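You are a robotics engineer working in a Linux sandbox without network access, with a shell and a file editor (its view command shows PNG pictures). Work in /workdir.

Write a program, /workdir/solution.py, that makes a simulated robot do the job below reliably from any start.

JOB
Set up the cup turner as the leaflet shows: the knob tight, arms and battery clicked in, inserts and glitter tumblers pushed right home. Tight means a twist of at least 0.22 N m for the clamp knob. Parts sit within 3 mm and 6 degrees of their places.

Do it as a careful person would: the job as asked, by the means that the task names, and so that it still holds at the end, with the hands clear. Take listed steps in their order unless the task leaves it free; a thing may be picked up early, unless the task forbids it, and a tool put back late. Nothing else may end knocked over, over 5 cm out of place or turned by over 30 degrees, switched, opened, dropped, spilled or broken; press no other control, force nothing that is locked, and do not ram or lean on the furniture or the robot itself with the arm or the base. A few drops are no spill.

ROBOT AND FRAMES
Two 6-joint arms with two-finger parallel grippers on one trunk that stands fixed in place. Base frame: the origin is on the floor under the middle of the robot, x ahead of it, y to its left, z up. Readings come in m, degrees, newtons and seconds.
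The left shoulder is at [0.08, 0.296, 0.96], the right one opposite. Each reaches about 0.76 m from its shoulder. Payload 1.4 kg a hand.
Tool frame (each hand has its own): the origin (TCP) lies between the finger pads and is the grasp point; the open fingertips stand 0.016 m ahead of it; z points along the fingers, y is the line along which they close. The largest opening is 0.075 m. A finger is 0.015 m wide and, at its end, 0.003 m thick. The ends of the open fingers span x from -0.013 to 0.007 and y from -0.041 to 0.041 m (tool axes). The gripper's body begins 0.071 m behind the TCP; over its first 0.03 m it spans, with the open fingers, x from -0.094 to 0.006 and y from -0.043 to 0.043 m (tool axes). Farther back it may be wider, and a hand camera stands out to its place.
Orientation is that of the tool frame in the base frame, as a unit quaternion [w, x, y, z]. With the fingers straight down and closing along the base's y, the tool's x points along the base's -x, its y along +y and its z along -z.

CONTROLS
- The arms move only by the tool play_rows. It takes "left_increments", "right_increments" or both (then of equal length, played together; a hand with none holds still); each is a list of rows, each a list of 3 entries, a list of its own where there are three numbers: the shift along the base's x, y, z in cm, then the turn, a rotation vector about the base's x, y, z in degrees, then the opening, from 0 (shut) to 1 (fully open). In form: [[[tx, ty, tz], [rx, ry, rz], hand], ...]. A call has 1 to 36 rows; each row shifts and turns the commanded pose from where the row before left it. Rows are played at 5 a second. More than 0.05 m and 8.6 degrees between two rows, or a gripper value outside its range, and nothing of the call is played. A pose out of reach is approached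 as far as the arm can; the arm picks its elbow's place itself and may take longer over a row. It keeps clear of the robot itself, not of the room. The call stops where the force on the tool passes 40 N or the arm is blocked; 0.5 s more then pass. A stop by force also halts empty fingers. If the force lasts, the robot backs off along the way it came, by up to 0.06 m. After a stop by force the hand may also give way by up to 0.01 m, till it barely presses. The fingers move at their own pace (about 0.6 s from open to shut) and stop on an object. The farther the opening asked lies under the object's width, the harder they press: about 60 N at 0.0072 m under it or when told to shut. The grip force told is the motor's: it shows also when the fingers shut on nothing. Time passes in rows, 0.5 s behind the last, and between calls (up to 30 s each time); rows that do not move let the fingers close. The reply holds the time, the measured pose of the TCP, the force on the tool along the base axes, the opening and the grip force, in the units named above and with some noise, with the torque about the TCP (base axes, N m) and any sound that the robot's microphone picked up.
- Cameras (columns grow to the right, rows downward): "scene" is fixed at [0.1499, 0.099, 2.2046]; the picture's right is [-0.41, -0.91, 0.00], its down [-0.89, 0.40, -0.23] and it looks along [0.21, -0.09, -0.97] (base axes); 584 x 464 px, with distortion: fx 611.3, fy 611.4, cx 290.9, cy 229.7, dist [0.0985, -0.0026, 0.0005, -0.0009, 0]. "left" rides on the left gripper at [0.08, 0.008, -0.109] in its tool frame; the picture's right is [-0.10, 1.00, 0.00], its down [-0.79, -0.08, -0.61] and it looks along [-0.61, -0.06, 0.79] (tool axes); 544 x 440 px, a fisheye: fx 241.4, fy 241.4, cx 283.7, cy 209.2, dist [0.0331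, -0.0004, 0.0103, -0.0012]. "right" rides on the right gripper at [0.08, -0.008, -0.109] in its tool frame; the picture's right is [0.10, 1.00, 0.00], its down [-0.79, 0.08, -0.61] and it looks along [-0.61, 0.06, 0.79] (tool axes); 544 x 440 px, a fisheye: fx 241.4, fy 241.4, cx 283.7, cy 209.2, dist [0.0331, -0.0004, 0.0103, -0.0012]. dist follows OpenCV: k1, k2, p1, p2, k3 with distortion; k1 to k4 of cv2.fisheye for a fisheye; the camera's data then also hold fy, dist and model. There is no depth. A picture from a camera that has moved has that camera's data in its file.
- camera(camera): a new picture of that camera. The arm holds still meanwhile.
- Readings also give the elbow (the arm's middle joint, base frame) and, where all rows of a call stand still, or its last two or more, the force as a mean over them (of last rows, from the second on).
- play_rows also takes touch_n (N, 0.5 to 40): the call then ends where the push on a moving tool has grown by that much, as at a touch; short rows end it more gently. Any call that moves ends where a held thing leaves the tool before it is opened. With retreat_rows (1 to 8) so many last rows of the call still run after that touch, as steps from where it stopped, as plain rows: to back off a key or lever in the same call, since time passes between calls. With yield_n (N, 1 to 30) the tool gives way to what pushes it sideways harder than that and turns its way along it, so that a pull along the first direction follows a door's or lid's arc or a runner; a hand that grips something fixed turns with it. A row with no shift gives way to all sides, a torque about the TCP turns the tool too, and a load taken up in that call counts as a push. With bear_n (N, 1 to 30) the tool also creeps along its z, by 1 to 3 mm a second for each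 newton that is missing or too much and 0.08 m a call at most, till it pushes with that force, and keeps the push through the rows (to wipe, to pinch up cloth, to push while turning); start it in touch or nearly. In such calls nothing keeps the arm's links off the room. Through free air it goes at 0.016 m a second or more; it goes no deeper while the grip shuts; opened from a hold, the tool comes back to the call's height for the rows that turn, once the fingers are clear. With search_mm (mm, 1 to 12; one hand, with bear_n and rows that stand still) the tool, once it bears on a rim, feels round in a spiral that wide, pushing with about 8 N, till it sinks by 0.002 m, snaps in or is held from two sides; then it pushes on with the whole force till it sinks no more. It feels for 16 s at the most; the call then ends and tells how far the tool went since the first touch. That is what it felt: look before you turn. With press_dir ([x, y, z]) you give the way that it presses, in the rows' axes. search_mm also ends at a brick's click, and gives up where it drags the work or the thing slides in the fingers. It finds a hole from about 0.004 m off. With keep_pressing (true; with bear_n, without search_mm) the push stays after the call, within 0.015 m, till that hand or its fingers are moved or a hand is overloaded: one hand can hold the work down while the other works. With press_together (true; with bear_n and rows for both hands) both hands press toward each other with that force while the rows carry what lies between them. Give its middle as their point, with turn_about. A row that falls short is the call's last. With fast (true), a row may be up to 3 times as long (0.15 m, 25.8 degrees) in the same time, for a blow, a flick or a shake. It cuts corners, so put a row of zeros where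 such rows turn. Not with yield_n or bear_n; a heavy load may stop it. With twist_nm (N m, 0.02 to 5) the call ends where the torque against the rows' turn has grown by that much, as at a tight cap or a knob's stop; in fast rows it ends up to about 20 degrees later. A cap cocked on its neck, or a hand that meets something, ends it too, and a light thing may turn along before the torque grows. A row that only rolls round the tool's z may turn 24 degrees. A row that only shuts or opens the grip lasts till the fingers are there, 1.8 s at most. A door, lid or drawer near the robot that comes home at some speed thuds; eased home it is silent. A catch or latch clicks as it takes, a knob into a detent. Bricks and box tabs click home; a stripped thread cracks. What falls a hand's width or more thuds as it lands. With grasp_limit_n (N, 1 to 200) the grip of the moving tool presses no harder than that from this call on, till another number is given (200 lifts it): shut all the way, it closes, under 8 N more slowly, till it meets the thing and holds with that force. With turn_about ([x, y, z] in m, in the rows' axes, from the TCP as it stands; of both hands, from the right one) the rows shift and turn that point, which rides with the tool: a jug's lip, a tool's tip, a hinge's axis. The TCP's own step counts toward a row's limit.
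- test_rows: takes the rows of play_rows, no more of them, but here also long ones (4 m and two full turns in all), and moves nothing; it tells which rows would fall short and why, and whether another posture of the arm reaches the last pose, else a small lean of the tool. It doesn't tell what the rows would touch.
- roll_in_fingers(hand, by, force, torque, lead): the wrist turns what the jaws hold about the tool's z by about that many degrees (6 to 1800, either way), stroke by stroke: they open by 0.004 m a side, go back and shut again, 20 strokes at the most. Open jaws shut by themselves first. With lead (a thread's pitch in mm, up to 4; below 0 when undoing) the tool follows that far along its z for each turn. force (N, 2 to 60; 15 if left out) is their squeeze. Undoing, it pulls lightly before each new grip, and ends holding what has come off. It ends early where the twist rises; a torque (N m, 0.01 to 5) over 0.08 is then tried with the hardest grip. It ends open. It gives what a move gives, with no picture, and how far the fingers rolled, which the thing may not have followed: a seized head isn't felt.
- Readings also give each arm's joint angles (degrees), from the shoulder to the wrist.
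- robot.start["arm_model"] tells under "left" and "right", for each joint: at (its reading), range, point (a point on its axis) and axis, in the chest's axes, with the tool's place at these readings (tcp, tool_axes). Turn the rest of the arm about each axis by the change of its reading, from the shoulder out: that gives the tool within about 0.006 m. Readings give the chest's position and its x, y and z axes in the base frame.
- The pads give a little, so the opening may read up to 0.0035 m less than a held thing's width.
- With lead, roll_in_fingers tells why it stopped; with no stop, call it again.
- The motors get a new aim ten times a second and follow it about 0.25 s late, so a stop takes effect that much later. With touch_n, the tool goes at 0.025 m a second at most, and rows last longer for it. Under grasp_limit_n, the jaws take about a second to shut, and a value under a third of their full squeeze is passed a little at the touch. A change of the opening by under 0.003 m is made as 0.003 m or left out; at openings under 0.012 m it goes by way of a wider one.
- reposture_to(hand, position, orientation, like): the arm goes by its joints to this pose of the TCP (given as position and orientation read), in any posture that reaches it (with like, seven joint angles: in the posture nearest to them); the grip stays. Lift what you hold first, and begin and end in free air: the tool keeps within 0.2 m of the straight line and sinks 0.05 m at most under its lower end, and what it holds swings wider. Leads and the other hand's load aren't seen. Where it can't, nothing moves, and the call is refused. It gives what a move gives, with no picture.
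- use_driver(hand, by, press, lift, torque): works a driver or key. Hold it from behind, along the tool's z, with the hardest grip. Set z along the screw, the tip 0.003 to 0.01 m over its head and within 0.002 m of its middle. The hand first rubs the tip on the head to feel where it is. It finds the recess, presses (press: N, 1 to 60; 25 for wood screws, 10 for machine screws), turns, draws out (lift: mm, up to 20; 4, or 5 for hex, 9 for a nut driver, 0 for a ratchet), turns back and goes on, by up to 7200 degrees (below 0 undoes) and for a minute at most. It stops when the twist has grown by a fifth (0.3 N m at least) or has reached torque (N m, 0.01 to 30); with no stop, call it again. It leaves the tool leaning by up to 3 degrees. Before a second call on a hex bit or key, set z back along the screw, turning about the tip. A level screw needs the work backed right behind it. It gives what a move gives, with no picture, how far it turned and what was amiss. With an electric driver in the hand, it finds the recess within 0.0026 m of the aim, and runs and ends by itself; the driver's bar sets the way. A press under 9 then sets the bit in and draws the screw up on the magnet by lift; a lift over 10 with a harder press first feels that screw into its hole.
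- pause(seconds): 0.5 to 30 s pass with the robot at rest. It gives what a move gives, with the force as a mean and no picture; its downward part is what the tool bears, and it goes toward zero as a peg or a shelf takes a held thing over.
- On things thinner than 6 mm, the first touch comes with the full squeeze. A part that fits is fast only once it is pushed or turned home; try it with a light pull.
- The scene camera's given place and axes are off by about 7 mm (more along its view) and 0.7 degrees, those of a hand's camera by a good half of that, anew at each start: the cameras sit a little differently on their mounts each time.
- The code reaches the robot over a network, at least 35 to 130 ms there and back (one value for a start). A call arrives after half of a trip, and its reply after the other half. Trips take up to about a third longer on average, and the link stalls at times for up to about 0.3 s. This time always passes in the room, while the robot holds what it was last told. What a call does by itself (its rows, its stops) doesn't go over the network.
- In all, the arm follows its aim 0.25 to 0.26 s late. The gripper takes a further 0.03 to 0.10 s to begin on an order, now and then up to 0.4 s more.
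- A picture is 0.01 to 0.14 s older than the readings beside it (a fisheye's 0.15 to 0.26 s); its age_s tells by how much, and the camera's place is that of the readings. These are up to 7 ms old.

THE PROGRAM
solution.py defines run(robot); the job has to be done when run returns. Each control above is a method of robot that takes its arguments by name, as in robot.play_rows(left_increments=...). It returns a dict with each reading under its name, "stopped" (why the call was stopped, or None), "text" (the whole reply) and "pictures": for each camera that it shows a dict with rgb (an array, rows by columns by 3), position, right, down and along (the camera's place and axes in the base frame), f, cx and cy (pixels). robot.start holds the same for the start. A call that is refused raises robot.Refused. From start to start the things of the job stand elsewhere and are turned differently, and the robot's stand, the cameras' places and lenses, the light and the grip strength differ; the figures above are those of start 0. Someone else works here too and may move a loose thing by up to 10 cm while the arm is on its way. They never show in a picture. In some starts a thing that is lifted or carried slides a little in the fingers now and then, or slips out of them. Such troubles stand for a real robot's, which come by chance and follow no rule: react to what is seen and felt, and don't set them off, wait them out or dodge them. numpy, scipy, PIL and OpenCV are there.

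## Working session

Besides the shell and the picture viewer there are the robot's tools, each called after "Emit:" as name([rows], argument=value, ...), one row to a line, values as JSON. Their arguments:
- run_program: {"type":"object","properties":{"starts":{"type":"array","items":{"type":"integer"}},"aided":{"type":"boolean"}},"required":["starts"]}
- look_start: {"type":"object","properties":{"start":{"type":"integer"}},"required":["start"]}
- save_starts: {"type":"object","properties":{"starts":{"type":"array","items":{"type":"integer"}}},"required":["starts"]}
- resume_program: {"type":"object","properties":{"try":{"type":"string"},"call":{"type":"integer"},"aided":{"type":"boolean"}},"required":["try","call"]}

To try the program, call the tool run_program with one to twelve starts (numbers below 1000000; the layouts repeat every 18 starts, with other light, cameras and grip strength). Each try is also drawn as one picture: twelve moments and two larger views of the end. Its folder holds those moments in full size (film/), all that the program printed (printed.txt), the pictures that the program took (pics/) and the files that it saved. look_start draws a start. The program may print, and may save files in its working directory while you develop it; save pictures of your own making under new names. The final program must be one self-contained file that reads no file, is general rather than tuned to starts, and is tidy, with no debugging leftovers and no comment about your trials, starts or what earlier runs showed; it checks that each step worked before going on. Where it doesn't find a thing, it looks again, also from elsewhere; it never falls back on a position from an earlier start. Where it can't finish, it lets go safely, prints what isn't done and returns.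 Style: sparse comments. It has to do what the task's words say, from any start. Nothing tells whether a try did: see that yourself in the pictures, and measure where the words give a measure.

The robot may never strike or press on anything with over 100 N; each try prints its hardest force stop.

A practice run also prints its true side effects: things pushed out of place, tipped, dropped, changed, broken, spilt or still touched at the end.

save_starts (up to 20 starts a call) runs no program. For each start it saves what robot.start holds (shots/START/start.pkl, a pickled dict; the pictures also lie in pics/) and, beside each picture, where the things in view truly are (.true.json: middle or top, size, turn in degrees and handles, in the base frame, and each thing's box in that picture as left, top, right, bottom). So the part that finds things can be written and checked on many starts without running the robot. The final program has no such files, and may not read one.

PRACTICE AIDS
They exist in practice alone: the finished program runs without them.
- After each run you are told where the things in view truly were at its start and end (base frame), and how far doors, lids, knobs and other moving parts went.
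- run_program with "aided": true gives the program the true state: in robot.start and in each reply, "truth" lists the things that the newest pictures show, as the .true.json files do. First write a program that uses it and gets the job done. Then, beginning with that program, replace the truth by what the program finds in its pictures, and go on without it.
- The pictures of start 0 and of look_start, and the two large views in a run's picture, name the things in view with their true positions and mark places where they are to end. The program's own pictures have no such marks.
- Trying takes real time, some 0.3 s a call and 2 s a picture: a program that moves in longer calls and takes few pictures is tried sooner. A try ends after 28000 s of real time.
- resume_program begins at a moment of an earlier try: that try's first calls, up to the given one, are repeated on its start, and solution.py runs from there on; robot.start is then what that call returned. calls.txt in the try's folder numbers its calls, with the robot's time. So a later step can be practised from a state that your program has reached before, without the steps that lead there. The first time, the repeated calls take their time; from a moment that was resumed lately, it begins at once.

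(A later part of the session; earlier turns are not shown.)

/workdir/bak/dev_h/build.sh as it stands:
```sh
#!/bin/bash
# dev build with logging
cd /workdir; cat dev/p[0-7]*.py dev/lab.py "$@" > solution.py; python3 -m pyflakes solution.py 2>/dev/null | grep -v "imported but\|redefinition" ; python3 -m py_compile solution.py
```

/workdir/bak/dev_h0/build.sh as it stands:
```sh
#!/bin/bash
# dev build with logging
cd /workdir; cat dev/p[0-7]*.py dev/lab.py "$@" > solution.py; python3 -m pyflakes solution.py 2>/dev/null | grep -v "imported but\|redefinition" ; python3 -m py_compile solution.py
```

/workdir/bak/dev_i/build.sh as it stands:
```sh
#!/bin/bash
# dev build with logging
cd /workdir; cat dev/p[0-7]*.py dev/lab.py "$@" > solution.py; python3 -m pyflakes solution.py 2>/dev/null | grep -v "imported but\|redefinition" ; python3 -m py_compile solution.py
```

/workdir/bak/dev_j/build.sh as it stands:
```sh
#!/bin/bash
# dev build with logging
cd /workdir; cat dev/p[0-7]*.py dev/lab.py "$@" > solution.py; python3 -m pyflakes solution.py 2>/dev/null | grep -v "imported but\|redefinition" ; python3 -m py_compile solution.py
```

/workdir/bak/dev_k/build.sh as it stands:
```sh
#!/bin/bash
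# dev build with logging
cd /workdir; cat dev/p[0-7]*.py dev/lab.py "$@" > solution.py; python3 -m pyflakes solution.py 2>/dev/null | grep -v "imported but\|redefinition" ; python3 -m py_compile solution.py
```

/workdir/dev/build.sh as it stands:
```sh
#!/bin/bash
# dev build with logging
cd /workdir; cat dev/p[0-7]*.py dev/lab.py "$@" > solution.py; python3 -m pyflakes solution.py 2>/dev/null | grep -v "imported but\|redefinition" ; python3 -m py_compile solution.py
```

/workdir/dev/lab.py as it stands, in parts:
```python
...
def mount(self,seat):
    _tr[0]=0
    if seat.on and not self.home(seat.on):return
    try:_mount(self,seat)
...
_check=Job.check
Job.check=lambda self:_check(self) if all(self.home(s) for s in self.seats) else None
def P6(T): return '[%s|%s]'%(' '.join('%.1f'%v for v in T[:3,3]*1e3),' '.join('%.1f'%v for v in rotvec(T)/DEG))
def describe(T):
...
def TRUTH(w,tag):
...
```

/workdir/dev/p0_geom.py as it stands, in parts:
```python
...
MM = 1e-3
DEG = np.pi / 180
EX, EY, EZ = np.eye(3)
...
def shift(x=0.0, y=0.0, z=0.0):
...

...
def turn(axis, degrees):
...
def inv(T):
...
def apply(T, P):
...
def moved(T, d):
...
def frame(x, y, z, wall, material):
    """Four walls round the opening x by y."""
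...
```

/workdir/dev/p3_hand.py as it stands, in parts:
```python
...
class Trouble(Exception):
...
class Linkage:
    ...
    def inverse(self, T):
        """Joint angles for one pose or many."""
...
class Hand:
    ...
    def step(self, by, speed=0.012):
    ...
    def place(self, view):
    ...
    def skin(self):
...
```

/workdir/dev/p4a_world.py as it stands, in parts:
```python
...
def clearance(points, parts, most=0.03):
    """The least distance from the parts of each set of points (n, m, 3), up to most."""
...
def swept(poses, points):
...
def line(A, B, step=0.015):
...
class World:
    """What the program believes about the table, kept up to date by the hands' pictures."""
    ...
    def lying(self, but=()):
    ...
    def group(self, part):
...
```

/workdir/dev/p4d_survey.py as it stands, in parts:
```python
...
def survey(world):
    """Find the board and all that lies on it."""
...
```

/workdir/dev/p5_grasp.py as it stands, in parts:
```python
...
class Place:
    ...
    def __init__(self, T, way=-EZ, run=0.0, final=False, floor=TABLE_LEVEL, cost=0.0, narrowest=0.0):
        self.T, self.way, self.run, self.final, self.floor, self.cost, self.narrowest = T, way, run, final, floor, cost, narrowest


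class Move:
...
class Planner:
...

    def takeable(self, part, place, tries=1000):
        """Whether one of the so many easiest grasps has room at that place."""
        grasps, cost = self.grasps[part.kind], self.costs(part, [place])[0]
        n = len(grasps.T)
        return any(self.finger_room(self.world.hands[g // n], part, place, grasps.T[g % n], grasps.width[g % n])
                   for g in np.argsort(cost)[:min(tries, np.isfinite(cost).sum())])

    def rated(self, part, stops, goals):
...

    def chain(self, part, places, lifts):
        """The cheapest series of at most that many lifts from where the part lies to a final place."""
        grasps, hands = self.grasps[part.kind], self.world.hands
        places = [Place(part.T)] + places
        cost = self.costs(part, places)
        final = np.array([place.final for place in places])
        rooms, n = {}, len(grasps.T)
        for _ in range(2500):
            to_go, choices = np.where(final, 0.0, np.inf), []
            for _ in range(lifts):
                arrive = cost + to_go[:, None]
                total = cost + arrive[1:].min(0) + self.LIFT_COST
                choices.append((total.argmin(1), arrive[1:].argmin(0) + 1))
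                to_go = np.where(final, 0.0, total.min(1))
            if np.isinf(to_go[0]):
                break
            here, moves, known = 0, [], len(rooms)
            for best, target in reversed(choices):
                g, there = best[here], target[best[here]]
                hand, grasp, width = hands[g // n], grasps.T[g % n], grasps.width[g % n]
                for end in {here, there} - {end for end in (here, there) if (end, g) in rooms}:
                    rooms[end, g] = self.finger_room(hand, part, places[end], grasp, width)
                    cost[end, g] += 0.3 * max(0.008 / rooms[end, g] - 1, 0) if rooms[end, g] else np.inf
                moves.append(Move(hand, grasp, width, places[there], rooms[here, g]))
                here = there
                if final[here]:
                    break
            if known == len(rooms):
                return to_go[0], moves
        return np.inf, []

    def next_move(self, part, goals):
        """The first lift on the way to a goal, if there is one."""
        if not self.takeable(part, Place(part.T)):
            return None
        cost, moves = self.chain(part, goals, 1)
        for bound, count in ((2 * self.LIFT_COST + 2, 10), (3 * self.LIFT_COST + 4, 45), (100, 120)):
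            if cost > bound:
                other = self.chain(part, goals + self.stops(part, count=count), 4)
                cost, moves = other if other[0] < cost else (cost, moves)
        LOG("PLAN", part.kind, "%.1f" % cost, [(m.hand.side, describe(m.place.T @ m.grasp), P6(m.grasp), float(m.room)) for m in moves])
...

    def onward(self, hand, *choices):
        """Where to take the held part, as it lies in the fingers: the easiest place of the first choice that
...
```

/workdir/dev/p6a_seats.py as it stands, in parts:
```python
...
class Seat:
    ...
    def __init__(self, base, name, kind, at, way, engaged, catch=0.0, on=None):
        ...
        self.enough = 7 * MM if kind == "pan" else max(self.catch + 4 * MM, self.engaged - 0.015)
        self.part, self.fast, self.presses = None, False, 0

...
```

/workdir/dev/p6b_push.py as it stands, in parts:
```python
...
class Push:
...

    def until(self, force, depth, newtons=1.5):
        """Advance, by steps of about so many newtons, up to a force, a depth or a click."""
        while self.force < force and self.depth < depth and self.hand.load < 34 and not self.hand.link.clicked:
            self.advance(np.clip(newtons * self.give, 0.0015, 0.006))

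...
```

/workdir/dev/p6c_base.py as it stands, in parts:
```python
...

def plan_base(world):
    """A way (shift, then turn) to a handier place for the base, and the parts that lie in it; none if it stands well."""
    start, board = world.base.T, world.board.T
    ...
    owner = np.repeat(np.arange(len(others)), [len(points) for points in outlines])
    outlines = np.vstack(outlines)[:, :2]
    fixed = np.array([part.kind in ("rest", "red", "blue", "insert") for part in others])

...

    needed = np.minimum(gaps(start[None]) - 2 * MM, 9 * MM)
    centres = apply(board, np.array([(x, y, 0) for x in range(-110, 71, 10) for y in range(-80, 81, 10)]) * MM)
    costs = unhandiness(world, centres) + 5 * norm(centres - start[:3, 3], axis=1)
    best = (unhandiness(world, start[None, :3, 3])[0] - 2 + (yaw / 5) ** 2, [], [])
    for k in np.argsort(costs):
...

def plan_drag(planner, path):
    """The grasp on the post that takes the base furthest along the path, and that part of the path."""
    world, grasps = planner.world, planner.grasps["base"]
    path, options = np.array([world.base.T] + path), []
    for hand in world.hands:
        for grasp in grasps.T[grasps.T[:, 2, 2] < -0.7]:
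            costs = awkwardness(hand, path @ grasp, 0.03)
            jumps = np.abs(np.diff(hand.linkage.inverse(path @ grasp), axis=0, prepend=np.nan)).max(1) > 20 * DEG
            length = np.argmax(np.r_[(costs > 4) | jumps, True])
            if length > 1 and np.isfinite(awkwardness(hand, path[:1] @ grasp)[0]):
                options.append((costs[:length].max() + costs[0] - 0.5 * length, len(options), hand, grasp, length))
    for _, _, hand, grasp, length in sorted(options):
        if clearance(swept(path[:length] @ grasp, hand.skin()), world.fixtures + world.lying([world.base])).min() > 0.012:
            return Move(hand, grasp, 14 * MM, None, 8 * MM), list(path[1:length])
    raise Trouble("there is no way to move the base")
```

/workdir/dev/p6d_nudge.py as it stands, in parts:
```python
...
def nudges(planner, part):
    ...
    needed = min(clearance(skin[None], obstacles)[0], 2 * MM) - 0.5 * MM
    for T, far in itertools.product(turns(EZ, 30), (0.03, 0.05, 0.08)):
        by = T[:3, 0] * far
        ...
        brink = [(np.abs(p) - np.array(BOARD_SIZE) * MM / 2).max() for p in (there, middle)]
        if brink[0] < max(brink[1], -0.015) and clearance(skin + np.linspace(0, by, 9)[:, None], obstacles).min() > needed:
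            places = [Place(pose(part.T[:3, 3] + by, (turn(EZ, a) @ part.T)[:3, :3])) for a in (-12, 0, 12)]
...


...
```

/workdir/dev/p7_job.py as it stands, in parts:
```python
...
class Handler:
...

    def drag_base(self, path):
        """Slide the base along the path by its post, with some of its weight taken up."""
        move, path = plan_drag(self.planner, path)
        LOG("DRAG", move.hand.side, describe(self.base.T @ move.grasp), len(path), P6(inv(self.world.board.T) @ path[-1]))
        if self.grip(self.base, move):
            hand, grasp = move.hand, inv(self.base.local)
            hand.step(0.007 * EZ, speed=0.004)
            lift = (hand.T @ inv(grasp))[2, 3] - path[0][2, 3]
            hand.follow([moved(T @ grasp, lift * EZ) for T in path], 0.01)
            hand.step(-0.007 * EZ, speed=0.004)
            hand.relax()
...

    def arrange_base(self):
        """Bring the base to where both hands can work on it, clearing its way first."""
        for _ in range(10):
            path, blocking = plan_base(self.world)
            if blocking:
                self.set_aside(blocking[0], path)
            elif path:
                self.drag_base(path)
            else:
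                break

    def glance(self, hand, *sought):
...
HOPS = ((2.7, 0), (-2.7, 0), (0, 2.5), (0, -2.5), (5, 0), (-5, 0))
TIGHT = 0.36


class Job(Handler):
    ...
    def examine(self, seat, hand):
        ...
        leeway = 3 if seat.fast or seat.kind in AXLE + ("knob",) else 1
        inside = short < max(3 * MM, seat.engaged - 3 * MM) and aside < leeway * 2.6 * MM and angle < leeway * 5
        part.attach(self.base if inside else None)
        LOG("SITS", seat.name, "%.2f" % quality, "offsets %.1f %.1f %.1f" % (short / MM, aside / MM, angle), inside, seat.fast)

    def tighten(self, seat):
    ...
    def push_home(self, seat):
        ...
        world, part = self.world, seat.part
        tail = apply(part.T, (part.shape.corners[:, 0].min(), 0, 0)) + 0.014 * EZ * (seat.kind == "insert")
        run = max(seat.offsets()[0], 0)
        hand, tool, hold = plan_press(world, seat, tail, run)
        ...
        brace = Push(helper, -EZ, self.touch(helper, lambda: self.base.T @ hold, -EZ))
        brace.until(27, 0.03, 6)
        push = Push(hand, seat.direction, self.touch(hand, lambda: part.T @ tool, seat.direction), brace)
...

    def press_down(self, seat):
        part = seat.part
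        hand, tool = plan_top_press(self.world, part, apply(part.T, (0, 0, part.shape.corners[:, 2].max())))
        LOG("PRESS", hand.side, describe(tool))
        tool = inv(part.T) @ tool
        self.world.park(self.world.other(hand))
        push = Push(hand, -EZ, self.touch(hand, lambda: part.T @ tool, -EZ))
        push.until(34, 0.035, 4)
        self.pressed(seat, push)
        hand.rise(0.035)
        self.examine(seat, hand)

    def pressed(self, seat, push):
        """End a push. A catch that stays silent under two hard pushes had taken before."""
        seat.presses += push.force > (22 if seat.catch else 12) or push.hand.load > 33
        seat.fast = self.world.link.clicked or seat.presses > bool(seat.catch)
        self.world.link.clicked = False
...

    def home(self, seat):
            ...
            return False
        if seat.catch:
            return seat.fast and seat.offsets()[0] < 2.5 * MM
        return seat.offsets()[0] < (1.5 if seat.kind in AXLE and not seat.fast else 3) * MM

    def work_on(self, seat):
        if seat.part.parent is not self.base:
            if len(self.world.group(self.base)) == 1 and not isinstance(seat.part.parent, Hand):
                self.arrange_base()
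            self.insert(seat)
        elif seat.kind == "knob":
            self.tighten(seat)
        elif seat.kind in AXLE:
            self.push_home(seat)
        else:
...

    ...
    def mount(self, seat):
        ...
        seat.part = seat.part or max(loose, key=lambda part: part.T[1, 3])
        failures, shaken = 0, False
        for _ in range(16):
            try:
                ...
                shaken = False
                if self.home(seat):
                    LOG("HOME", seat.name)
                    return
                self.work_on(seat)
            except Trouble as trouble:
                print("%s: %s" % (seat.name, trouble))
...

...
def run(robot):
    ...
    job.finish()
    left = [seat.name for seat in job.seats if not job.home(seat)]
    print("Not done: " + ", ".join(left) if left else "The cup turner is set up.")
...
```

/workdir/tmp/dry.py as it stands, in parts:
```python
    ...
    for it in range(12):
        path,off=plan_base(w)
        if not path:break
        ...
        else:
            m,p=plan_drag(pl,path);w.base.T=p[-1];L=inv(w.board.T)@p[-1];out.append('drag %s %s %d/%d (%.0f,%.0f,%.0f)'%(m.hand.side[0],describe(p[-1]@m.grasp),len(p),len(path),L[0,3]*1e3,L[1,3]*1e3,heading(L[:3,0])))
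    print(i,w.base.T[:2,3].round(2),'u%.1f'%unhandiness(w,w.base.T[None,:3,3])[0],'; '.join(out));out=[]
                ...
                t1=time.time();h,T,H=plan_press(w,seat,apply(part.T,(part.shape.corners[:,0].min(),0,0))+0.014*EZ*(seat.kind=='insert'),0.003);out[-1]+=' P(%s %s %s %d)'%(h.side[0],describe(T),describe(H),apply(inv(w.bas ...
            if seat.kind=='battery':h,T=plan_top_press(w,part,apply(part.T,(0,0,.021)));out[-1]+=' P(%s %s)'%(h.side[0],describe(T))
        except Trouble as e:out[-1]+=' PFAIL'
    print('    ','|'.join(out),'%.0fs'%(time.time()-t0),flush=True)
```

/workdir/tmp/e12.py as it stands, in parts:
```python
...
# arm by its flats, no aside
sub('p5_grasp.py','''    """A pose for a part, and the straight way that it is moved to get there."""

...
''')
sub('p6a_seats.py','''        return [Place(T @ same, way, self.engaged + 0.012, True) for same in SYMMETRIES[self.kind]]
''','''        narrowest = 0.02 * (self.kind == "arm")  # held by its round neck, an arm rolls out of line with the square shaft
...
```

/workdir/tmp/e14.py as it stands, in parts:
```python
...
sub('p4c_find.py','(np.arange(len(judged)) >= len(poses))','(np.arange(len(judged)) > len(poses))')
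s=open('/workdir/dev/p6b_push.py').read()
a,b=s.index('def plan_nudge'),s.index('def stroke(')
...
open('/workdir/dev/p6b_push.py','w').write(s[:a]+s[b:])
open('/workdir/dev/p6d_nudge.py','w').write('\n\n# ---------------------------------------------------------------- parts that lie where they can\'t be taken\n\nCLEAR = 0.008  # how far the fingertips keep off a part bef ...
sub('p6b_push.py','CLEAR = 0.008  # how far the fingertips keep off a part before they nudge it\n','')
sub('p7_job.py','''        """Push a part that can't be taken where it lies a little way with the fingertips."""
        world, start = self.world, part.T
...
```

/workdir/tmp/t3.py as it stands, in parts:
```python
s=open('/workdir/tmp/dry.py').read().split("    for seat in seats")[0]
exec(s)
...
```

```bash
cd /workdir/tmp; cat > e1.py <<'E'
from ed import sub
# planner: cached finger room, fail fast
sub('p5_grasp.py','''        self.T, self.way, self.run, self.final, self.floor, self.cost, self.narrowest = T, way, run, final, floor, cost, narrowest
''','''        self.T, self.way, self.run, self.final, self.floor, self.cost, self.narrowest = T, way, run, final, floor, cost, narrowest
        self.rooms = {}
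''')
sub('p5_grasp.py','''    def takeable(self, part, place, tries=1000):
        """Whether one of the so many easiest grasps has room at that place."""
        grasps, cost = self.grasps[part.kind], self.costs(part, [place])[0]
        n = len(grasps.T)
        return any(self.finger_room(self.world.hands[g // n], part, place, grasps.T[g % n], grasps.width[g % n])
                   for g in np.argsort(cost)[:min(tries, np.isfinite(cost).sum())])
''','''    def grasp(self, part, g):
        """The hand, the tool's pose and the width that column g of the costs stands for."""
        grasps = self.grasps[part.kind]
        side, k = divmod(g, len(grasps.T))
        return self.world.hands[side], grasps.T[k], grasps.width[k]

    def room(self, part, place, g):
        if g not in place.rooms:
            hand, grasp, width = self.grasp(part, g)
            place.rooms[g] = self.finger_room(hand, part, place, grasp, width)
        return place.rooms[g]

    def takeable(self, part, place, tries=1000):
        """Whether one of the so many easiest grasps has room at that place."""
        cost = self.costs(part, [place])[0]
        return any(self.room(part, place, g) for g in np.argsort(cost)[:min(tries, np.isfinite(cost).sum())])
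''')
s=open('/workdir/dev/p5_grasp.py').read()
a=s.index('    def chain(self');b=s.index('    def onward(')
s=s[:a]+'''    def chain(self, part, places, lifts):
        """The cheapest series of at most that many lifts from the first place to a final one. The room for the
        fingers is checked only for the lifts that come into question."""
        cost, final = self.costs(part, places).astype(np.float32), np.array([place.final for place in places])
        checked, due = set(), {(k, g) for k, place in enumerate(places) for g in place.rooms}
        for _ in range(min(2500, 10 ** 10 // (cost.size * lifts))):
            for k, g in due:
                room = self.room(part, places[k], g)
                cost[k, g] += 0.3 * max(0.008 / room - 1, 0) if room else np.inf
            checked |= due
            to_go, choices = np.where(final, 0, np.inf).astype(np.float32), []
            for _ in range(lifts):
                arrive = cost[1:] + to_go[1:, None]
                total = cost + (arrive.min(0) + self.LIFT_COST)
                choices.append((total, arrive))
                to_go = np.where(final, 0, total.min(1))
            if np.isinf(to_go[0]):
                break
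            here, steps = 0, []
            while not final[here]:
                total, arrive = choices.pop()
                g = total[here].argmin()
                steps.append((here, g, arrive[:, g].argmin() + 1))
                here = steps[-1][2]
            due = {(k, g) for first, g, last in steps for k in (first, last)} - checked
            if not due:
                return to_go[0], [Move(*self.grasp(part, g), places[last], places[first].rooms[g]) for first, g, last in steps]
        return np.inf, []

    def next_move(self, part, goals):
        """The first lift on the way to a goal; None if the part can't be taken there from where it lies."""
        if not any(self.takeable(part, goal) for goal in goals):
            raise Trouble("the hands can't get to the place of the " + part.kind)
        places = [Place(part.T)] + goals
        if not self.takeable(part, places[0]):
            return None
        cost, moves = self.chain(part, places, 1)
        for bound, count in ((2 * self.LIFT_COST + 2, 10), (3 * self.LIFT_COST + 4, 45), (100, 120)):
            if cost > bound:
                other = self.chain(part, places + self.stops(part, count=count), 4)
                cost, moves = other if other[0] < cost else (cost, moves)
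        LOG("PLAN", part.kind, "%.1f" % cost, [(m.hand.side, describe(m.place.T @ m.grasp), P6(m.grasp), float(m.room)) for m in moves])
        return moves[0] if moves else None

'''+s[b:]
open('/workdir/dev/p5_grasp.py','w').write(s)

# base: leeway, wider gap, drag by the bar
sub('p6c_base.py','''def plan_base(world):
    """A way (shift, then turn) to a handier place for the base, and the parts that lie in it; none if it stands well."""''','''def plan_base(world, leeway):
    """A way (shift, then turn) to a place for the base that is handier by the leeway, and the parts that lie in it."""''')
sub('p6c_base.py','''outlines = np.vstack(outlines)[:, :2]
    fixed = np.array([part.kind in ("rest", "red", "blue", "insert") for part in others])''','''outlines = np.vstack(outlines + [np.zeros((0, 3))])[:, :2]
    fixed = np.array([part.kind in ("rest", "red", "blue", "insert") for part in others], bool)''')
sub('p6c_base.py','needed = np.minimum(gaps(start[None]) - 2 * MM, 9 * MM)','needed = np.minimum(gaps(start[None]) - 2 * MM, np.where(fixed, 9, 15) * MM)')
sub('p6c_base.py','[0] - 2 + (yaw / 5) ** 2','[0] - leeway + (yaw / 5) ** 2')
s=open('/workdir/dev/p6c_base.py').read()
a=s.index('def plan_drag(')
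s=s[:a]+'''def plan_drag(planner, path):
    """The grasp on the post, or on the clamp bar that covers it, that takes the base furthest along the path, and
    that part of the path; None if there is no such grasp."""
    world, turner = planner.world, planner.world.group(planner.world.base)
    handle = next((part for part in turner if part.kind == "bar"), world.base)
    grasps = planner.grasps[handle.kind]
    path, options = np.array([world.base.T] + path), []
    for hand, k in itertools.product(world.hands, np.nonzero(grasps.T[:, 2, 2] < -0.7)[0]):
        tools = path @ inv(path[0]) @ handle.T @ grasps.T[k]
        costs = awkwardness(hand, tools, 0.03) + grasps.cost[k]
        jumps = np.abs(np.diff(hand.linkage.inverse(tools), axis=0, prepend=np.nan)).max(1) > 20 * DEG
        length = np.argmax(np.r_[(costs > 4 + grasps.cost[k]) | jumps, True])
        if length > 1 and np.isfinite(awkwardness(hand, tools[:1])[0]):
            options.append((costs[:length].max() + costs[0] - 0.5 * length, len(options), hand, k, tools[:length]))
    for _, _, hand, k, tools in sorted(options):
        room = planner.finger_room(hand, handle, Place(handle.T), grasps.T[k], grasps.width[k])
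        if room and clearance(swept(tools, hand.skin()), world.fixtures + world.lying(turner)).min() > 0.012:
            return Move(hand, inv(path[0]) @ tools[0], grasps.width[k], None, room), list(path[1:len(tools)])
    return None
'''
open('/workdir/dev/p6c_base.py','w').write(s)

sub('p7_job.py','''    def drag_base(self, path):
        """Slide the base along the path by its post, with some of its weight taken up."""
        move, path = plan_drag(self.planner, path)
''','''    def drag_base(self, move, path):
        """Slide the base along the path, with some of its weight taken up unless it is held by a loose bar."""
        kinds = [part.kind for part in self.world.group(self.base)]
        uplift = 0.007 * EZ * ("bar" not in kinds or "knob" in kinds)
''')
sub('p7_job.py','hand.step(0.007 * EZ, speed=0.004)','hand.step(uplift, speed=0.004)')
sub('p7_job.py','hand.step(-0.007 * EZ, speed=0.004)','hand.step(-uplift, speed=0.004)')
sub('p7_job.py','''    def arrange_base(self):
        """Bring the base to where both hands can work on it, clearing its way first."""
        for _ in range(10):
            path, blocking = plan_base(self.world)
            if blocking:
                self.set_aside(blocking[0], path)
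            elif path:
                self.drag_base(path)
            else:
                break
''','''    def arrange_base(self, leeway):
        """Bring the base to where both hands can work on it, clearing its way first."""
        for _ in range(10):
            path, blocking = plan_base(self.world, leeway)
            drag = path and (blocking or plan_drag(self.planner, path))
            holding = [hand for hand in self.world.hands if hand.held]
            if not drag:
                break
            if holding:
                self.put(holding[0], *self.planner.onward(holding[0]))
            elif blocking:
                self.set_aside(blocking[0], path)
            else:
                self.drag_base(*drag)
''')
sub('p7_job.py','''            if len(self.world.group(self.base)) == 1 and not isinstance(seat.part.parent, Hand):
                self.arrange_base()
            self.insert(seat)''','''            self.insert(seat)''')
sub('p7_job.py','''                self.work_on(seat)
''','''                if failures % 4 < 3:
                    self.arrange_base(2 if failures > 3 or len(self.world.group(self.base)) == 1 else 7)
                self.work_on(seat)
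''')

# pressing
sub('p6b_push.py','''    def until(self, force, depth, newtons=1.5):
        """Advance, by steps of about so many newtons, up to a force, a depth or a click."""
        while self.force < force and self.depth < depth and self.hand.load < 34 and''','''    def until(self, force, depth, newtons=1.5, load=34):
        """Advance, by steps of about so many newtons, up to a force, a depth, a load read by the motors or a click."""
        while self.force < force and self.depth < depth and self.hand.load < load and''')
sub('p7_job.py','brace.until(27, 0.03, 6)','brace.until(25, 0.03, 5, 28)')
sub('p7_job.py','''        tail = apply(part.T, (part.shape.corners[:, 0].min(), 0, 0)) + 0.014 * EZ * (seat.kind == "insert")
''','''        above = {"arm": ARM_DROOPS[seat.presses % len(ARM_DROOPS)], "insert": 14}.get(seat.kind, 0)
        tail = apply(part.T, (part.shape.corners[:, 0].min(), 0, 0)) + above * MM * EZ
''')
sub('p7_job.py','''TIGHT = 0.36
''','''ARM_DROOPS = (-3, -6, -1, -4.5)  # a loose arm's tail sags, and it jams when pushed from above
TIGHT = 0.36
''')
sub('p7_job.py','''        """End a push. A catch that stays silent under two hard pushes had taken before."""''','''        """End a push. A catch that stays silent under many hard pushes had taken before."""''')
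sub('p7_job.py','seat.presses > bool(seat.catch)','seat.presses > 3 * bool(seat.catch)')
sub('p7_job.py','''    def press_down(self, seat):
        part = seat.part
        hand, tool = plan_top_press(self.world, part, apply(part.T, (0, 0, part.shape.corners[:, 2].max())))
''','''    def press_down(self, seat):
        """Press the battery till it clicks, or rub a pan round till it has dropped into its frame."""
        part = seat.part
        hand, tool = plan_top_press(self.world, part, apply(part.T, (0, 0, (21 if seat.catch else -6.5) * MM)))
''')
sub('p7_job.py','''        push.until(34, 0.035, 4)
        self.pressed(seat, push)
''','''        if seat.catch:
            push.until(34, 0.035, 4)
            self.pressed(seat, push)
        else:
            push.until(4.5, 0.03)
            for radius in (3.5, 5.5):
                push.circle(radius * MM)
            seat.fast = True
''')
sub('p7_job.py','''        if seat.catch:
            return seat.fast and seat.offsets()[0] < 2.5 * MM
''','''        if seat.kind == "pan":
            return seat.fast
        if seat.catch:
            return seat.fast and seat.offsets()[0] < 2.5 * MM
''')
sub('p7_job.py','''        inside = short < max(3 * MM, seat.engaged - 3 * MM) and aside < leeway * 2.6 * MM and angle < leeway * 5
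''','''        inside = short < max(3 * MM, seat.engaged - 3 * MM) and aside < leeway * 2.6 * MM and angle < leeway * 5
        if seat.kind == "pan":
            inside = short < seat.enough and aside < (2.8 if seat.fast else 4.5) * MM and angle < 5
''')
sub('p7_job.py','''        elif seat.kind in AXLE:
            self.push_home(seat)''','''        elif seat.kind in AXLE:
            self.push_home(seat)''')
# report
sub('p7_job.py','''        failures, shaken = 0, False
        for _ in range(16):''','''        failures, shaken, seat.done = 0, False, False
        for _ in range(18):''')
sub('p7_job.py','''                if self.home(seat):
                    LOG("HOME", seat.name)''','''                seat.done = self.home(seat)
                if seat.done:
                    LOG("HOME", seat.name)''')
sub('p7_job.py','if not job.home(seat)]','if not (seat.done and seat.part.parent is world.base)]')
sub('p6a_seats.py','self.part, self.fast, self.presses = None, False, 0','self.part, self.fast, self.presses, self.done = None, False, 0, False')
sub('lab.py','if seat.on and not self.home(seat.on):return','if seat.on and not seat.on.done:return')
sub('lab.py','all(self.home(s) for s in self.seats)','all(s.done for s in self.seats)')
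# nudges
sub('p6d_nudge.py','(0.03, 0.05, 0.08)','(0.015, 0.03, 0.05, 0.08)')
sub('p6d_nudge.py','max(brink[1], -0.015)','max(brink[1], -0.01)')
E
python3 e1.py; cd ..; python3 - <<'E'
s=open('tmp/dry.py').read()
s=s.replace('plan_base(w)','plan_base(w,2)').replace('m,p=plan_drag(pl,path)','m,p=plan_drag(pl,path)')
s=s.replace("if seat.kind=='battery':h","if seat.kind=='pan':h,T=plan_top_press(w,part,apply(part.T,(0,0,-.0065)));out[-1]+=' P(%s %s)'%(h.side[0],describe(T))\n            if seat.kind=='battery':h")
s=s.replace("except Trouble as e:out[-1]+=' PFAIL'","except Trouble as e:out[-1]+=' PFAIL'\n        if plan_base(w,7)[0]:out.append('REARR')")
open('tmp/dry.py','w').write(s)
E
dev/build.sh; cd tmp; (timeout 560 python3 dry.py 12 0 1 6 11 3 > d1.txt 2>&1 &  timeout 560 python3 dry.py 5 13 14 16 9 10 > d2.txt 2>&1; wait); cat d1.txt d2.txt | cut -c1-640
```

```text
12 [0.44 0.08] u0.3 clear bar 7.0 [-125.  480.   -3.]; drag l t30/y-3 7/7 (-30,10,-0)
     mot l t19 0|mot r t30 1|bar l t19 1|kno l t19 0 T(l t29/y-30 120)|pan l t19 0 P(l t0/y59)|pan r t19 0 P(l t0/y-90)|arm l t30 0 P(r t52/y12 t14/y-75 -2)|arm l t30 0 P(r t52/y26 t29/y-75 -4)|ins l t19 0 P(r t52/y26 t0/y90 0)|ins r t19 0 P(r t45/y-3 t29/y-75 -4)|red r t24 0 P(r t52/y26 t0/y90 0)|blu l t19 0 P(l t52/y-32 t29/y59 3)|bat rr t50 2 P(r t19/y29) 55s
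0 [0.43 0.1 ] u0.5 clear bar 7.6 [-65. 480.  -3.]; drag l t30/y2 13/13 (-80,-0,-0)
     mot l t30 1|mot rr t40 2|bar l t20 1|kno rl t40 6 T(l t19/y29 120)|pan l t19 0 P(l t0/y59)|pan r t30 0 P(l t0/y-90)|arm l t30 0 P(r t52/y31 t0/y90 0)|arm r t30 0 P(r t52/y60 t14/y-90 -2)|ins l t19 0 P(r t52/y31 t0/y90 0)|ins r t19 0 P(r t52/y60 t14/y-75 -2)|red r t33 1 P(r t52/y75 t0/y90 0)|blu l t19 0 P(r t52/y75 t14/y-75 -2)|bat rr t50 3 P(l t19/y-29) 79s
1 [0.38 0.05] u1.6 
     mot l t19 0|mot r t19 1|NUDGE|bar l t19 1|kno l t20 1 T(l t10/y29 120)|pan l t19 0 P(l t0/y-90)|pan r t19 0 P(l t0/y-90)|arm l t30 1 P(r t52/y88 t0/y74 0)|arm r t30 1 P(r t52/y88 t14/y-90 -2)|ins l t15 1 P(r t38/y0 t0/y74 0)|ins r t14 1 P(r t38/y0 t0/y75 0)|red r t24 0 P(r t52/y88 t0/y74 0)|blu l t19 0 P(r t52/y88 t14/y-75 -2)|bat rr t50 2 P(r t0/y-59) 60s
6 [0.4  0.13] u0.8 clear pan 6.1 [ 35. 360.   8.]; clear bar 7.7 [-25. 480.  -3.]; clear arm 6.1 [ -25. -200.   12.]; drag l t30/y-2 38/38 (-70,-10,-0)
     mot l t19 0|mot r t40 1|bar l t19 1|kno rl t50 5 T(l t10/y-30 120)|pan l t19 0 P(l t0/y59)|pan l t19 0 P(l t0/y-90)|arm l t30 0 P(r t52/y86 t0/y-105 0)|arm l t30 0 P(r t52/y86 t0/y75 0)|ins l t19 0 P(r t52/y86 t0/y-105 0)|ins l t20 0 P(r t45/y67 t0/y75 0)|red r t33 1 P(r t52/y86 t0/y-105 0)|blu l t19 0 P(r t52/y86 t0/y75 0)|bat rr t50 2 P(l t0/y45) 93s
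11 [0.44 0.1 ] u0.6 clear motor 6.0 [115. 200.  31.]; clear motor 6.4 [  35. -200.   31.]; clear arm 6.2 [115. 360.  12.]; drag l t10/y-140 37/47 (30,10,40); drag l t19/y0 11/11 (30,10,0)
     mot l t19 0|mot l t30 1|bar l t19 1|kno l t30 0 T(l t19/y-30 120)|pan l t19 0 P(l t0/y59)|pan r t30 1 P(l t0/y-90)|arm l t30 0 P(r t52/y30 t0/y89 0)|arm l t30 0 P(r t52/y15 t14/y-75 -2)|ins l t10 0 P(r t52/y30 t0/y89 0)|ins r t17 1 P(r t45/y0 t29/y-75 -4)|red r t33 1 P(r t52/y30 t0/y89 0)|blu l t19 0 P(r t52/y30 t14/y-75 -2)|bat rr t50 2 P(l t19/y-29) 140s
3 [0.42 0.04] u0.7 clear bar 7.3 [ 35. 360.   5.]; drag l t40/y-1 15/15 (-90,20,-0)
     mot l t30 1|mot r t40 1|bar l t20 1|kno l t50 3 T(l t29/y29 120)|pan l t19 0 P(l t0/y-90)|pan r t19 0 P(l t0/y-90)|arm l t30 0 P(r t52/y72 t14/y-90 -2)|arm r t30 0 P(r t52/y72 t29/y-75 -4)|ins l t19 0 P(r t52/y72 t14/y-75 -2)|ins r t19 0 P(r t38/y0 t29/y-90 -4)|red r t24 0 P(r t52/y72 t14/y-75 -2)|blu l t19 0 P(l t52/y-74 t29/y75 4)|bat rr t50 2 P(r t0/y-75) 56s
5 [0.42 0.03] u0.7 
     mot l t19 0|mot r t30 1|bar l t30 1|kno ll t50 6 T(l t19/y-30 60)|pan l t19 0 P(l t0/y-90)|pan r t19 0 P(r t0/y90)|arm l t30 0 P(r t52/y73 t14/y-90 -2)|arm r t30 0 P(l t52/y-73 t29/y75 4)|ins l t10 0 P(r t52/y73 t14/y-75 -2)|ins r t17 1 P(l t38/y0 t29/y90 4)|red r t24 0 P(r t52/y73 t14/y-75 -2)|blu l t19 0 P(l t52/y-73 t29/y75 4)|bat r t50 2 P(r t0/y-75) 50s
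13 [0.41 0.02] u0.3 clear motor 6.2 [  95. -200.   31.]; clear motor 6.0 [135. 260.  31.]; drag r t30/y88 28/28 (40,0,-0)
     mot l t20 0|mot r t20 1|NUDGE|bar l t20 1|kno l t20 1 T(l t19/y-90 60)|pan l t20 0 P(l t0/y-90)|pan r t20 0 P(r t0/y90)|arm l t30 1 P(r t52/y72 t14/y-90 -2)|arm r t30 1 P(l t52/y-74 t14/y90 2)|ins l t15 1 P(r t52/y72 t14/y-75 -2)|ins r t14 1 P(l t52/y-74 t14/y90 2)|red r t20 0 P(r t52/y72 t14/y-75 -2)|blu l t20 0 P(l t52/y-74 t14/y90 2)|bat rr t50 2 P(r t0/y-75) 128s
14 [0.44 0.09] u0.4 clear bar 6.4 [-45. 360.   5.]; clear arm 6.1 [-65. 200.  12.]; drag l t10/y90 52/52 (-30,20,-0)
     mot l t19 0|mot r t40 1|bar l t20 1|kno l t20 0 T(l t19/y-90 60)|pan l t19 0 P(l t0/y59)|pan r t40 3 P(l t0/y-90)|arm l t30 0 P(r t52/y30 t0/y90 0)|arm r t30 0 P(r t52/y15 t14/y-75 -2)|ins l t19 0 P(r t52/y30 t0/y90 0)|ins r t19 0 P(r t52/y15 t14/y-75 -2)|red r t24 1 P(r t52/y30 t0/y90 0)|blu l t19 0 P(r t52/y30 t14/y-75 -2)|bat rr t50 2 P(r t19/y29) 73s
16 [0.46 0.09] u1.4 clear bar 6.9 [ 55. 360.   5.]; drag l t30/y0 9/9 (-40,20,0)
     mot l t30 1|mot r t40 1|bar l t20 1|kno l t20 0 T(l t29/y-90 120)|pan l t19 0 P(l t0/y59)|pan r t19 0 P(l t0/y-90)|arm l t30 0 P(r t52/y14 t14/y-90 -2)|arm r t30 0 P(r t52/y0 t29/y-93 -3)|ins l t19 0 P(r t52/y14 t14/y-90 -2)|ins r t19 0 P(r t52/y0 t29/y-75 -4)|red r t33 1 P(r t52/y14 t14/y-90 -2)|blu l t19 0 P(r t52/y0 t29/y-93 -3)|bat rr t50 3 P(l t19/y-29) 50s
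9 [0.46 0.1 ] u1.8 clear motor 6.1 [115. 360.  31.]; clear arm 6.1 [ -45. -120.   12.]; drag l t19/y-1 27/27 (60,60,-0)
     mot l t19 0|mot r t40 1|bar l t19 1|kno l t30 1 T(l t19/y-30 120)|pan l t19 0 P(l t0/y59)|pan r t19 0 P(l t0/y-90)|arm l t30 0 P(r t52/y13 t14/y-90 -2)|arm l t30 0 P(r t52/y-1 t29/y-93 -3)|ins l t10 0 P(r t52/y13 t29/y-75 -4)|ins r t17 1 P(r t52/y-1 t29/y-75 -4)|red r t33 1 P(r t52/y13 t14/y-90 -2)|blu l t19 0 P(r t52/y-1 t29/y-93 -3)|bat rr t50 2 P(l t19/y-29) 80s
10 [ 0.43 -0.  ] u3.4 clear bar 6.8 [ 15. 360.   5.]; clear knob 5.8 [-145. -140.   10.]; drag r t40/y0 15/15 (-90,20,0)
     mot l t30 1|mot rr t19 2|bar l t30 1|kno l t30 0 T(r t40/y29 120)|pan l t19 0 P(l t0/y-90)|pan rr t19 4 P(r t0/y90)|arm l t30 0 P(r t52/y73 t14/y-90 -2)|arm r t30 0 P(l t52/y-73 t14/y90 2)|ins l t19 0 P(r t52/y73 t14/y-75 -2)|ins r t19 0 P(l t52/y-73 t14/y90 2)|red r t19 0 P(r t52/y73 t14/y-75 -2)|blu l t19 0 P(l t52/y-73 t14/y90 2)|bat rr t50 2 P(r t0/y-75) 128s
```

```bash
cd /workdir; cp -r dev bak/dev_l; cat > dev/t_a.py <<'E'

CAP=2600
_line_up=Job.line_up;_off=[(-2.8,0),(2.0,2.6)]
def line_up(self,hand,seat,aim):
    if seat.kind=='pan' and _off:aim=shift(*_off.pop(0))@aim
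    _line_up(self,hand,seat,aim)
Job.line_up=line_up
def _run(robot):
    world=World(robot);TRUTH(world,'start');survey(world);job=Job(world);S=job.seats
    def shove(dx,dy,a):
        T=world.base.T;there=moved(T,(dx,dy,0));path=line(T,there,0.008)+[there@turn(EZ,x) for x in np.linspace(0,a,6)[1:]]
        d=plan_drag(job.planner,path);LOG('SHOVE',bool(d))
        if d:job.drag_base(*d)
        TRUTH(world,'shoved')
    for k,seat in enumerate(S[:8]+S[-1:]):
        if k in(2,3,4,8):shove(0.02,0,20*(-1)**k)
        job.mount(seat);TRUTH(world,'mounted')
    job.finish();TRUTH(world,'end')
E
dev/build.sh dev/t_a.py
```

```text
(no output)
```

Emit:
run_program(starts=[272,274,277], aided=true)

```text
start 272: the program ran to its end; ended at 1566 s after 985 calls; force stops 0; side effects: none; picture: runs/040_start272/film.png
truly, at the start (base frame, m): turner base middle [0.427, 0.028, 0.807], turned -88.0 degrees; turner motor middle [0.497, 0.188, 0.779], turned -88.0 degrees; drip pan middle [0.579, 0.225, 0.756], turned 179.0 degrees; cup insert middle [0.327, 0.276, 0.778], turned -88.0 degrees; glitter tumbler middle [0.454, -0.277, 0.783], turned -88.0 degrees; turner motor middle [0.491, -0.166, 0.779], turned 2.0 degrees; drip pan middle [0.326, -0.43, 0.754], turned -126.0 degrees; cup insert middle [0.343, -0.28, 0.778], turned -88.0 degrees; glitter tumbler middle [0.438, 0.279, 0.783], turned -88.0 degrees; clamp bar middle [0.29, 0.042, 0.753], turned -88.0 degrees; turner arm middle [0.344, 0.171, 0.76], turned -88.0 degrees; turner arm middle [0.353, -0.173, 0.76], turned -88.0 degrees; clamp knob middle [0.258, -0.109, 0.758], turned 179.0 degrees; battery pack middle [0.596, -0.243, 0.763], turned 10.0 degrees; cup rest middle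 [0.409, -0.278, 0.753], turned -88.0 degrees; cup rest middle [0.393, 0.278, 0.753], turned -88.0 degrees
truly, at the end (base frame, m): turner base middle [0.425, 0.04, 0.807], turned -82.0 degrees; turner motor middle [0.469, 0.115, 0.811], turned -83.0 degrees; drip pan middle [0.384, 0.103, 0.773], turned -82.0 degrees; cup insert middle [0.327, 0.276, 0.778], turned -88.0 degrees; glitter tumbler middle [0.454, -0.276, 0.783], turned -88.0 degrees; turner motor middle [0.481, 0.02, 0.811], turned -82.0 degrees; drip pan middle [0.396, 0.008, 0.773], turned -82.0 degrees; cup insert middle [0.343, -0.28, 0.778], turned -88.0 degrees; glitter tumbler middle [0.438, 0.279, 0.783], turned -88.0 degrees; clamp bar middle [0.484, 0.068, 0.847], turned -84.0 degrees; turner arm middle [0.4, 0.106, 0.82], turned -83.0 degrees; turner arm middle [0.413, 0.011, 0.82], turned -82.0 degrees; clamp knob middle [0.484, 0.068, 0.862], turned 58.0 degrees; battery pack middle [0.498, -0.043, 0.786], turned -82.0 degrees; cup rest middle [0.409, -0.278, 0.753], turned -88.0 degrees; cup rest middle [0.393, 0.278, 0.753], turned -88.0 degrees
battery: the right hand was held up (out of reach)
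battery: the right hand was held up (out of reach)

start 274: the program crashed; ended at 1721 s after 1148 calls; force stops 1, the hardest at 40 N; side effects: none; picture: runs/040_start274/film.png
truly, at the start (base frame, m): turner base middle [0.459, 0.116, 0.807], turned -90.0 degrees; turner motor middle [0.525, 0.301, 0.779], turned -90.0 degrees; drip pan middle [0.484, 0.499, 0.756], turned -128.0 degrees; cup insert middle [0.358, 0.394, 0.778], turned -90.0 degrees; glitter tumbler middle [0.47, -0.162, 0.783], turned -90.0 degrees; turner motor middle [0.51, -0.053, 0.779], turned 0.0 degrees; drip pan middle [0.34, -0.289, 0.756], turned 134.0 degrees; cup insert middle [0.359, -0.162, 0.778], turned -90.0 degrees; glitter tumbler middle [0.469, 0.394, 0.783], turned -90.0 degrees; clamp bar middle [0.285, 0.286, 0.753], turned -94.0 degrees; turner arm middle [0.372, 0.288, 0.76], turned -90.0 degrees; turner arm middle [0.372, -0.056, 0.76], turned -90.0 degrees; clamp knob middle [0.278, 0.09, 0.758], turned -117.0 degrees; battery pack middle [0.607, -0.206, 0.763], turned 6.0 degrees; cup rest middle [0.424, 0.394, 0.753], turned -90.0 degrees; work board middle [0.444, 0.116, 0.744], turned -90.0 degrees
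truly, at the end (base frame, m): turner base middle [0.449, 0.082, 0.807], turned -80.0 degrees; turner motor middle [0.49, 0.158, 0.811], turned -80.0 degrees; drip pan middle [0.405, 0.144, 0.773], turned -80.0 degrees; cup insert middle [0.358, 0.394, 0.778], turned -90.0 degrees; glitter tumbler middle [0.47, -0.162, 0.783], turned -90.0 degrees; turner motor middle [0.506, 0.064, 0.811], turned -80.0 degrees; drip pan middle [0.422, 0.05, 0.773], turned 100.0 degrees; cup insert middle [0.359, -0.162, 0.778], turned -90.0 degrees; glitter tumbler middle [0.469, 0.394, 0.783], turned -90.0 degrees; clamp bar middle [0.506, 0.113, 0.847], turned 98.0 degrees; turner arm middle [0.422, 0.147, 0.82], turned -80.0 degrees; turner arm middle [0.438, 0.052, 0.82], turned -80.0 degrees; clamp knob middle [0.506, 0.113, 0.862], turned -29.0 degrees; battery pack middle [0.528, 0.002, 0.792], turned -80.0 degrees; work board middle [0.446, 0.116, 0.744], turned -90.0 degrees; cup rest middle [0.425, -0.162, 0.753], turned -90.0 degrees
battery: the right hand was held up (stopped in row 3 (right hand): the force on the tool passed its limit at 40 N (the readings are from after the stop); the commanded pose is now the measured one)
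Traceback (most recent call last):
  File "solution.py", line 2770, in run
    try:_run(robot)
        ~~~~^^^^^^^
  File "solution.py", line 2791, in _run
    job.mount(seat);TRUTH(world,'mounted')
    ~~~~~~~~~^^^^^^
  File "solution.py", line 2706, in mount
    try:_mount(self,seat)
        ~~~~~~^^^^^^^^^^^
  File "solution.py", line 2649, in mount
    raise Trouble("the %s could not be fitted" % seat.name)
<run_path>.Trouble: the battery could not be fitted

start 277: the program ran to its end; ended at 1561 s after 965 calls; force stops 0; side effects: none; picture: runs/040_start277/film.png
truly, at the start (base frame, m): turner base middle [0.478, 0.105, 0.807], turned -88.0 degrees; turner motor middle [0.539, 0.291, 0.779], turned -88.0 degrees; drip pan middle [0.471, 0.494, 0.756], turned 101.0 degrees; cup insert middle [0.369, 0.38, 0.778], turned -88.0 degrees; glitter tumbler middle [0.496, -0.173, 0.783], turned -88.0 degrees; turner motor middle [0.533, -0.063, 0.779], turned 2.0 degrees; drip pan middle [0.645, -0.23, 0.756], turned 152.0 degrees; cup insert middle [0.385, -0.176, 0.778], turned -88.0 degrees; glitter tumbler middle [0.48, 0.383, 0.783], turned -88.0 degrees; clamp bar middle [0.332, 0.145, 0.753], turned -88.0 degrees; turner arm middle [0.386, 0.274, 0.76], turned -88.0 degrees; turner arm middle [0.395, -0.07, 0.76], turned -88.0 degrees; clamp knob middle [0.273, 0.0, 0.75], turned -160.0 degrees; battery pack middle [0.437, -0.314, 0.762], turned -88.0 degrees; cup rest middle [0.435, 0.381, 0.753], turned -88.0 degrees; work board middle [0.463, 0.104, 0.744], turned -88.0 degrees
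truly, at the end (base frame, m): turner base middle [0.433, 0.113, 0.807], turned -85.0 degrees; turner motor middle [0.48, 0.185, 0.811], turned -85.0 degrees; drip pan middle [0.393, 0.178, 0.775], turned 95.0 degrees; cup insert middle [0.369, 0.38, 0.778], turned -88.0 degrees; glitter tumbler middle [0.496, -0.173, 0.783], turned -88.0 degrees; turner motor middle [0.488, 0.09, 0.811], turned -85.0 degrees; drip pan middle [0.404, 0.082, 0.773], turned 95.0 degrees; cup insert middle [0.385, -0.176, 0.778], turned -88.0 degrees; glitter tumbler middle [0.48, 0.383, 0.783], turned -88.0 degrees; clamp bar middle [0.494, 0.138, 0.847], turned 93.0 degrees; turner arm middle [0.412, 0.179, 0.82], turned -85.0 degrees; turner arm middle [0.42, 0.084, 0.82], turned -85.0 degrees; clamp knob middle [0.493, 0.138, 0.862], turned -134.0 degrees; battery pack middle [0.503, 0.027, 0.786], turned -85.0 degrees; cup rest middle [0.435, 0.382, 0.753], turned -88.0 degrees; cup rest middle [0.451, -0.174, 0.753], turned -88.0 degrees
right arm: the arm fell from the left hand
battery: the battery didn't go in
battery: the battery didn't go in
```

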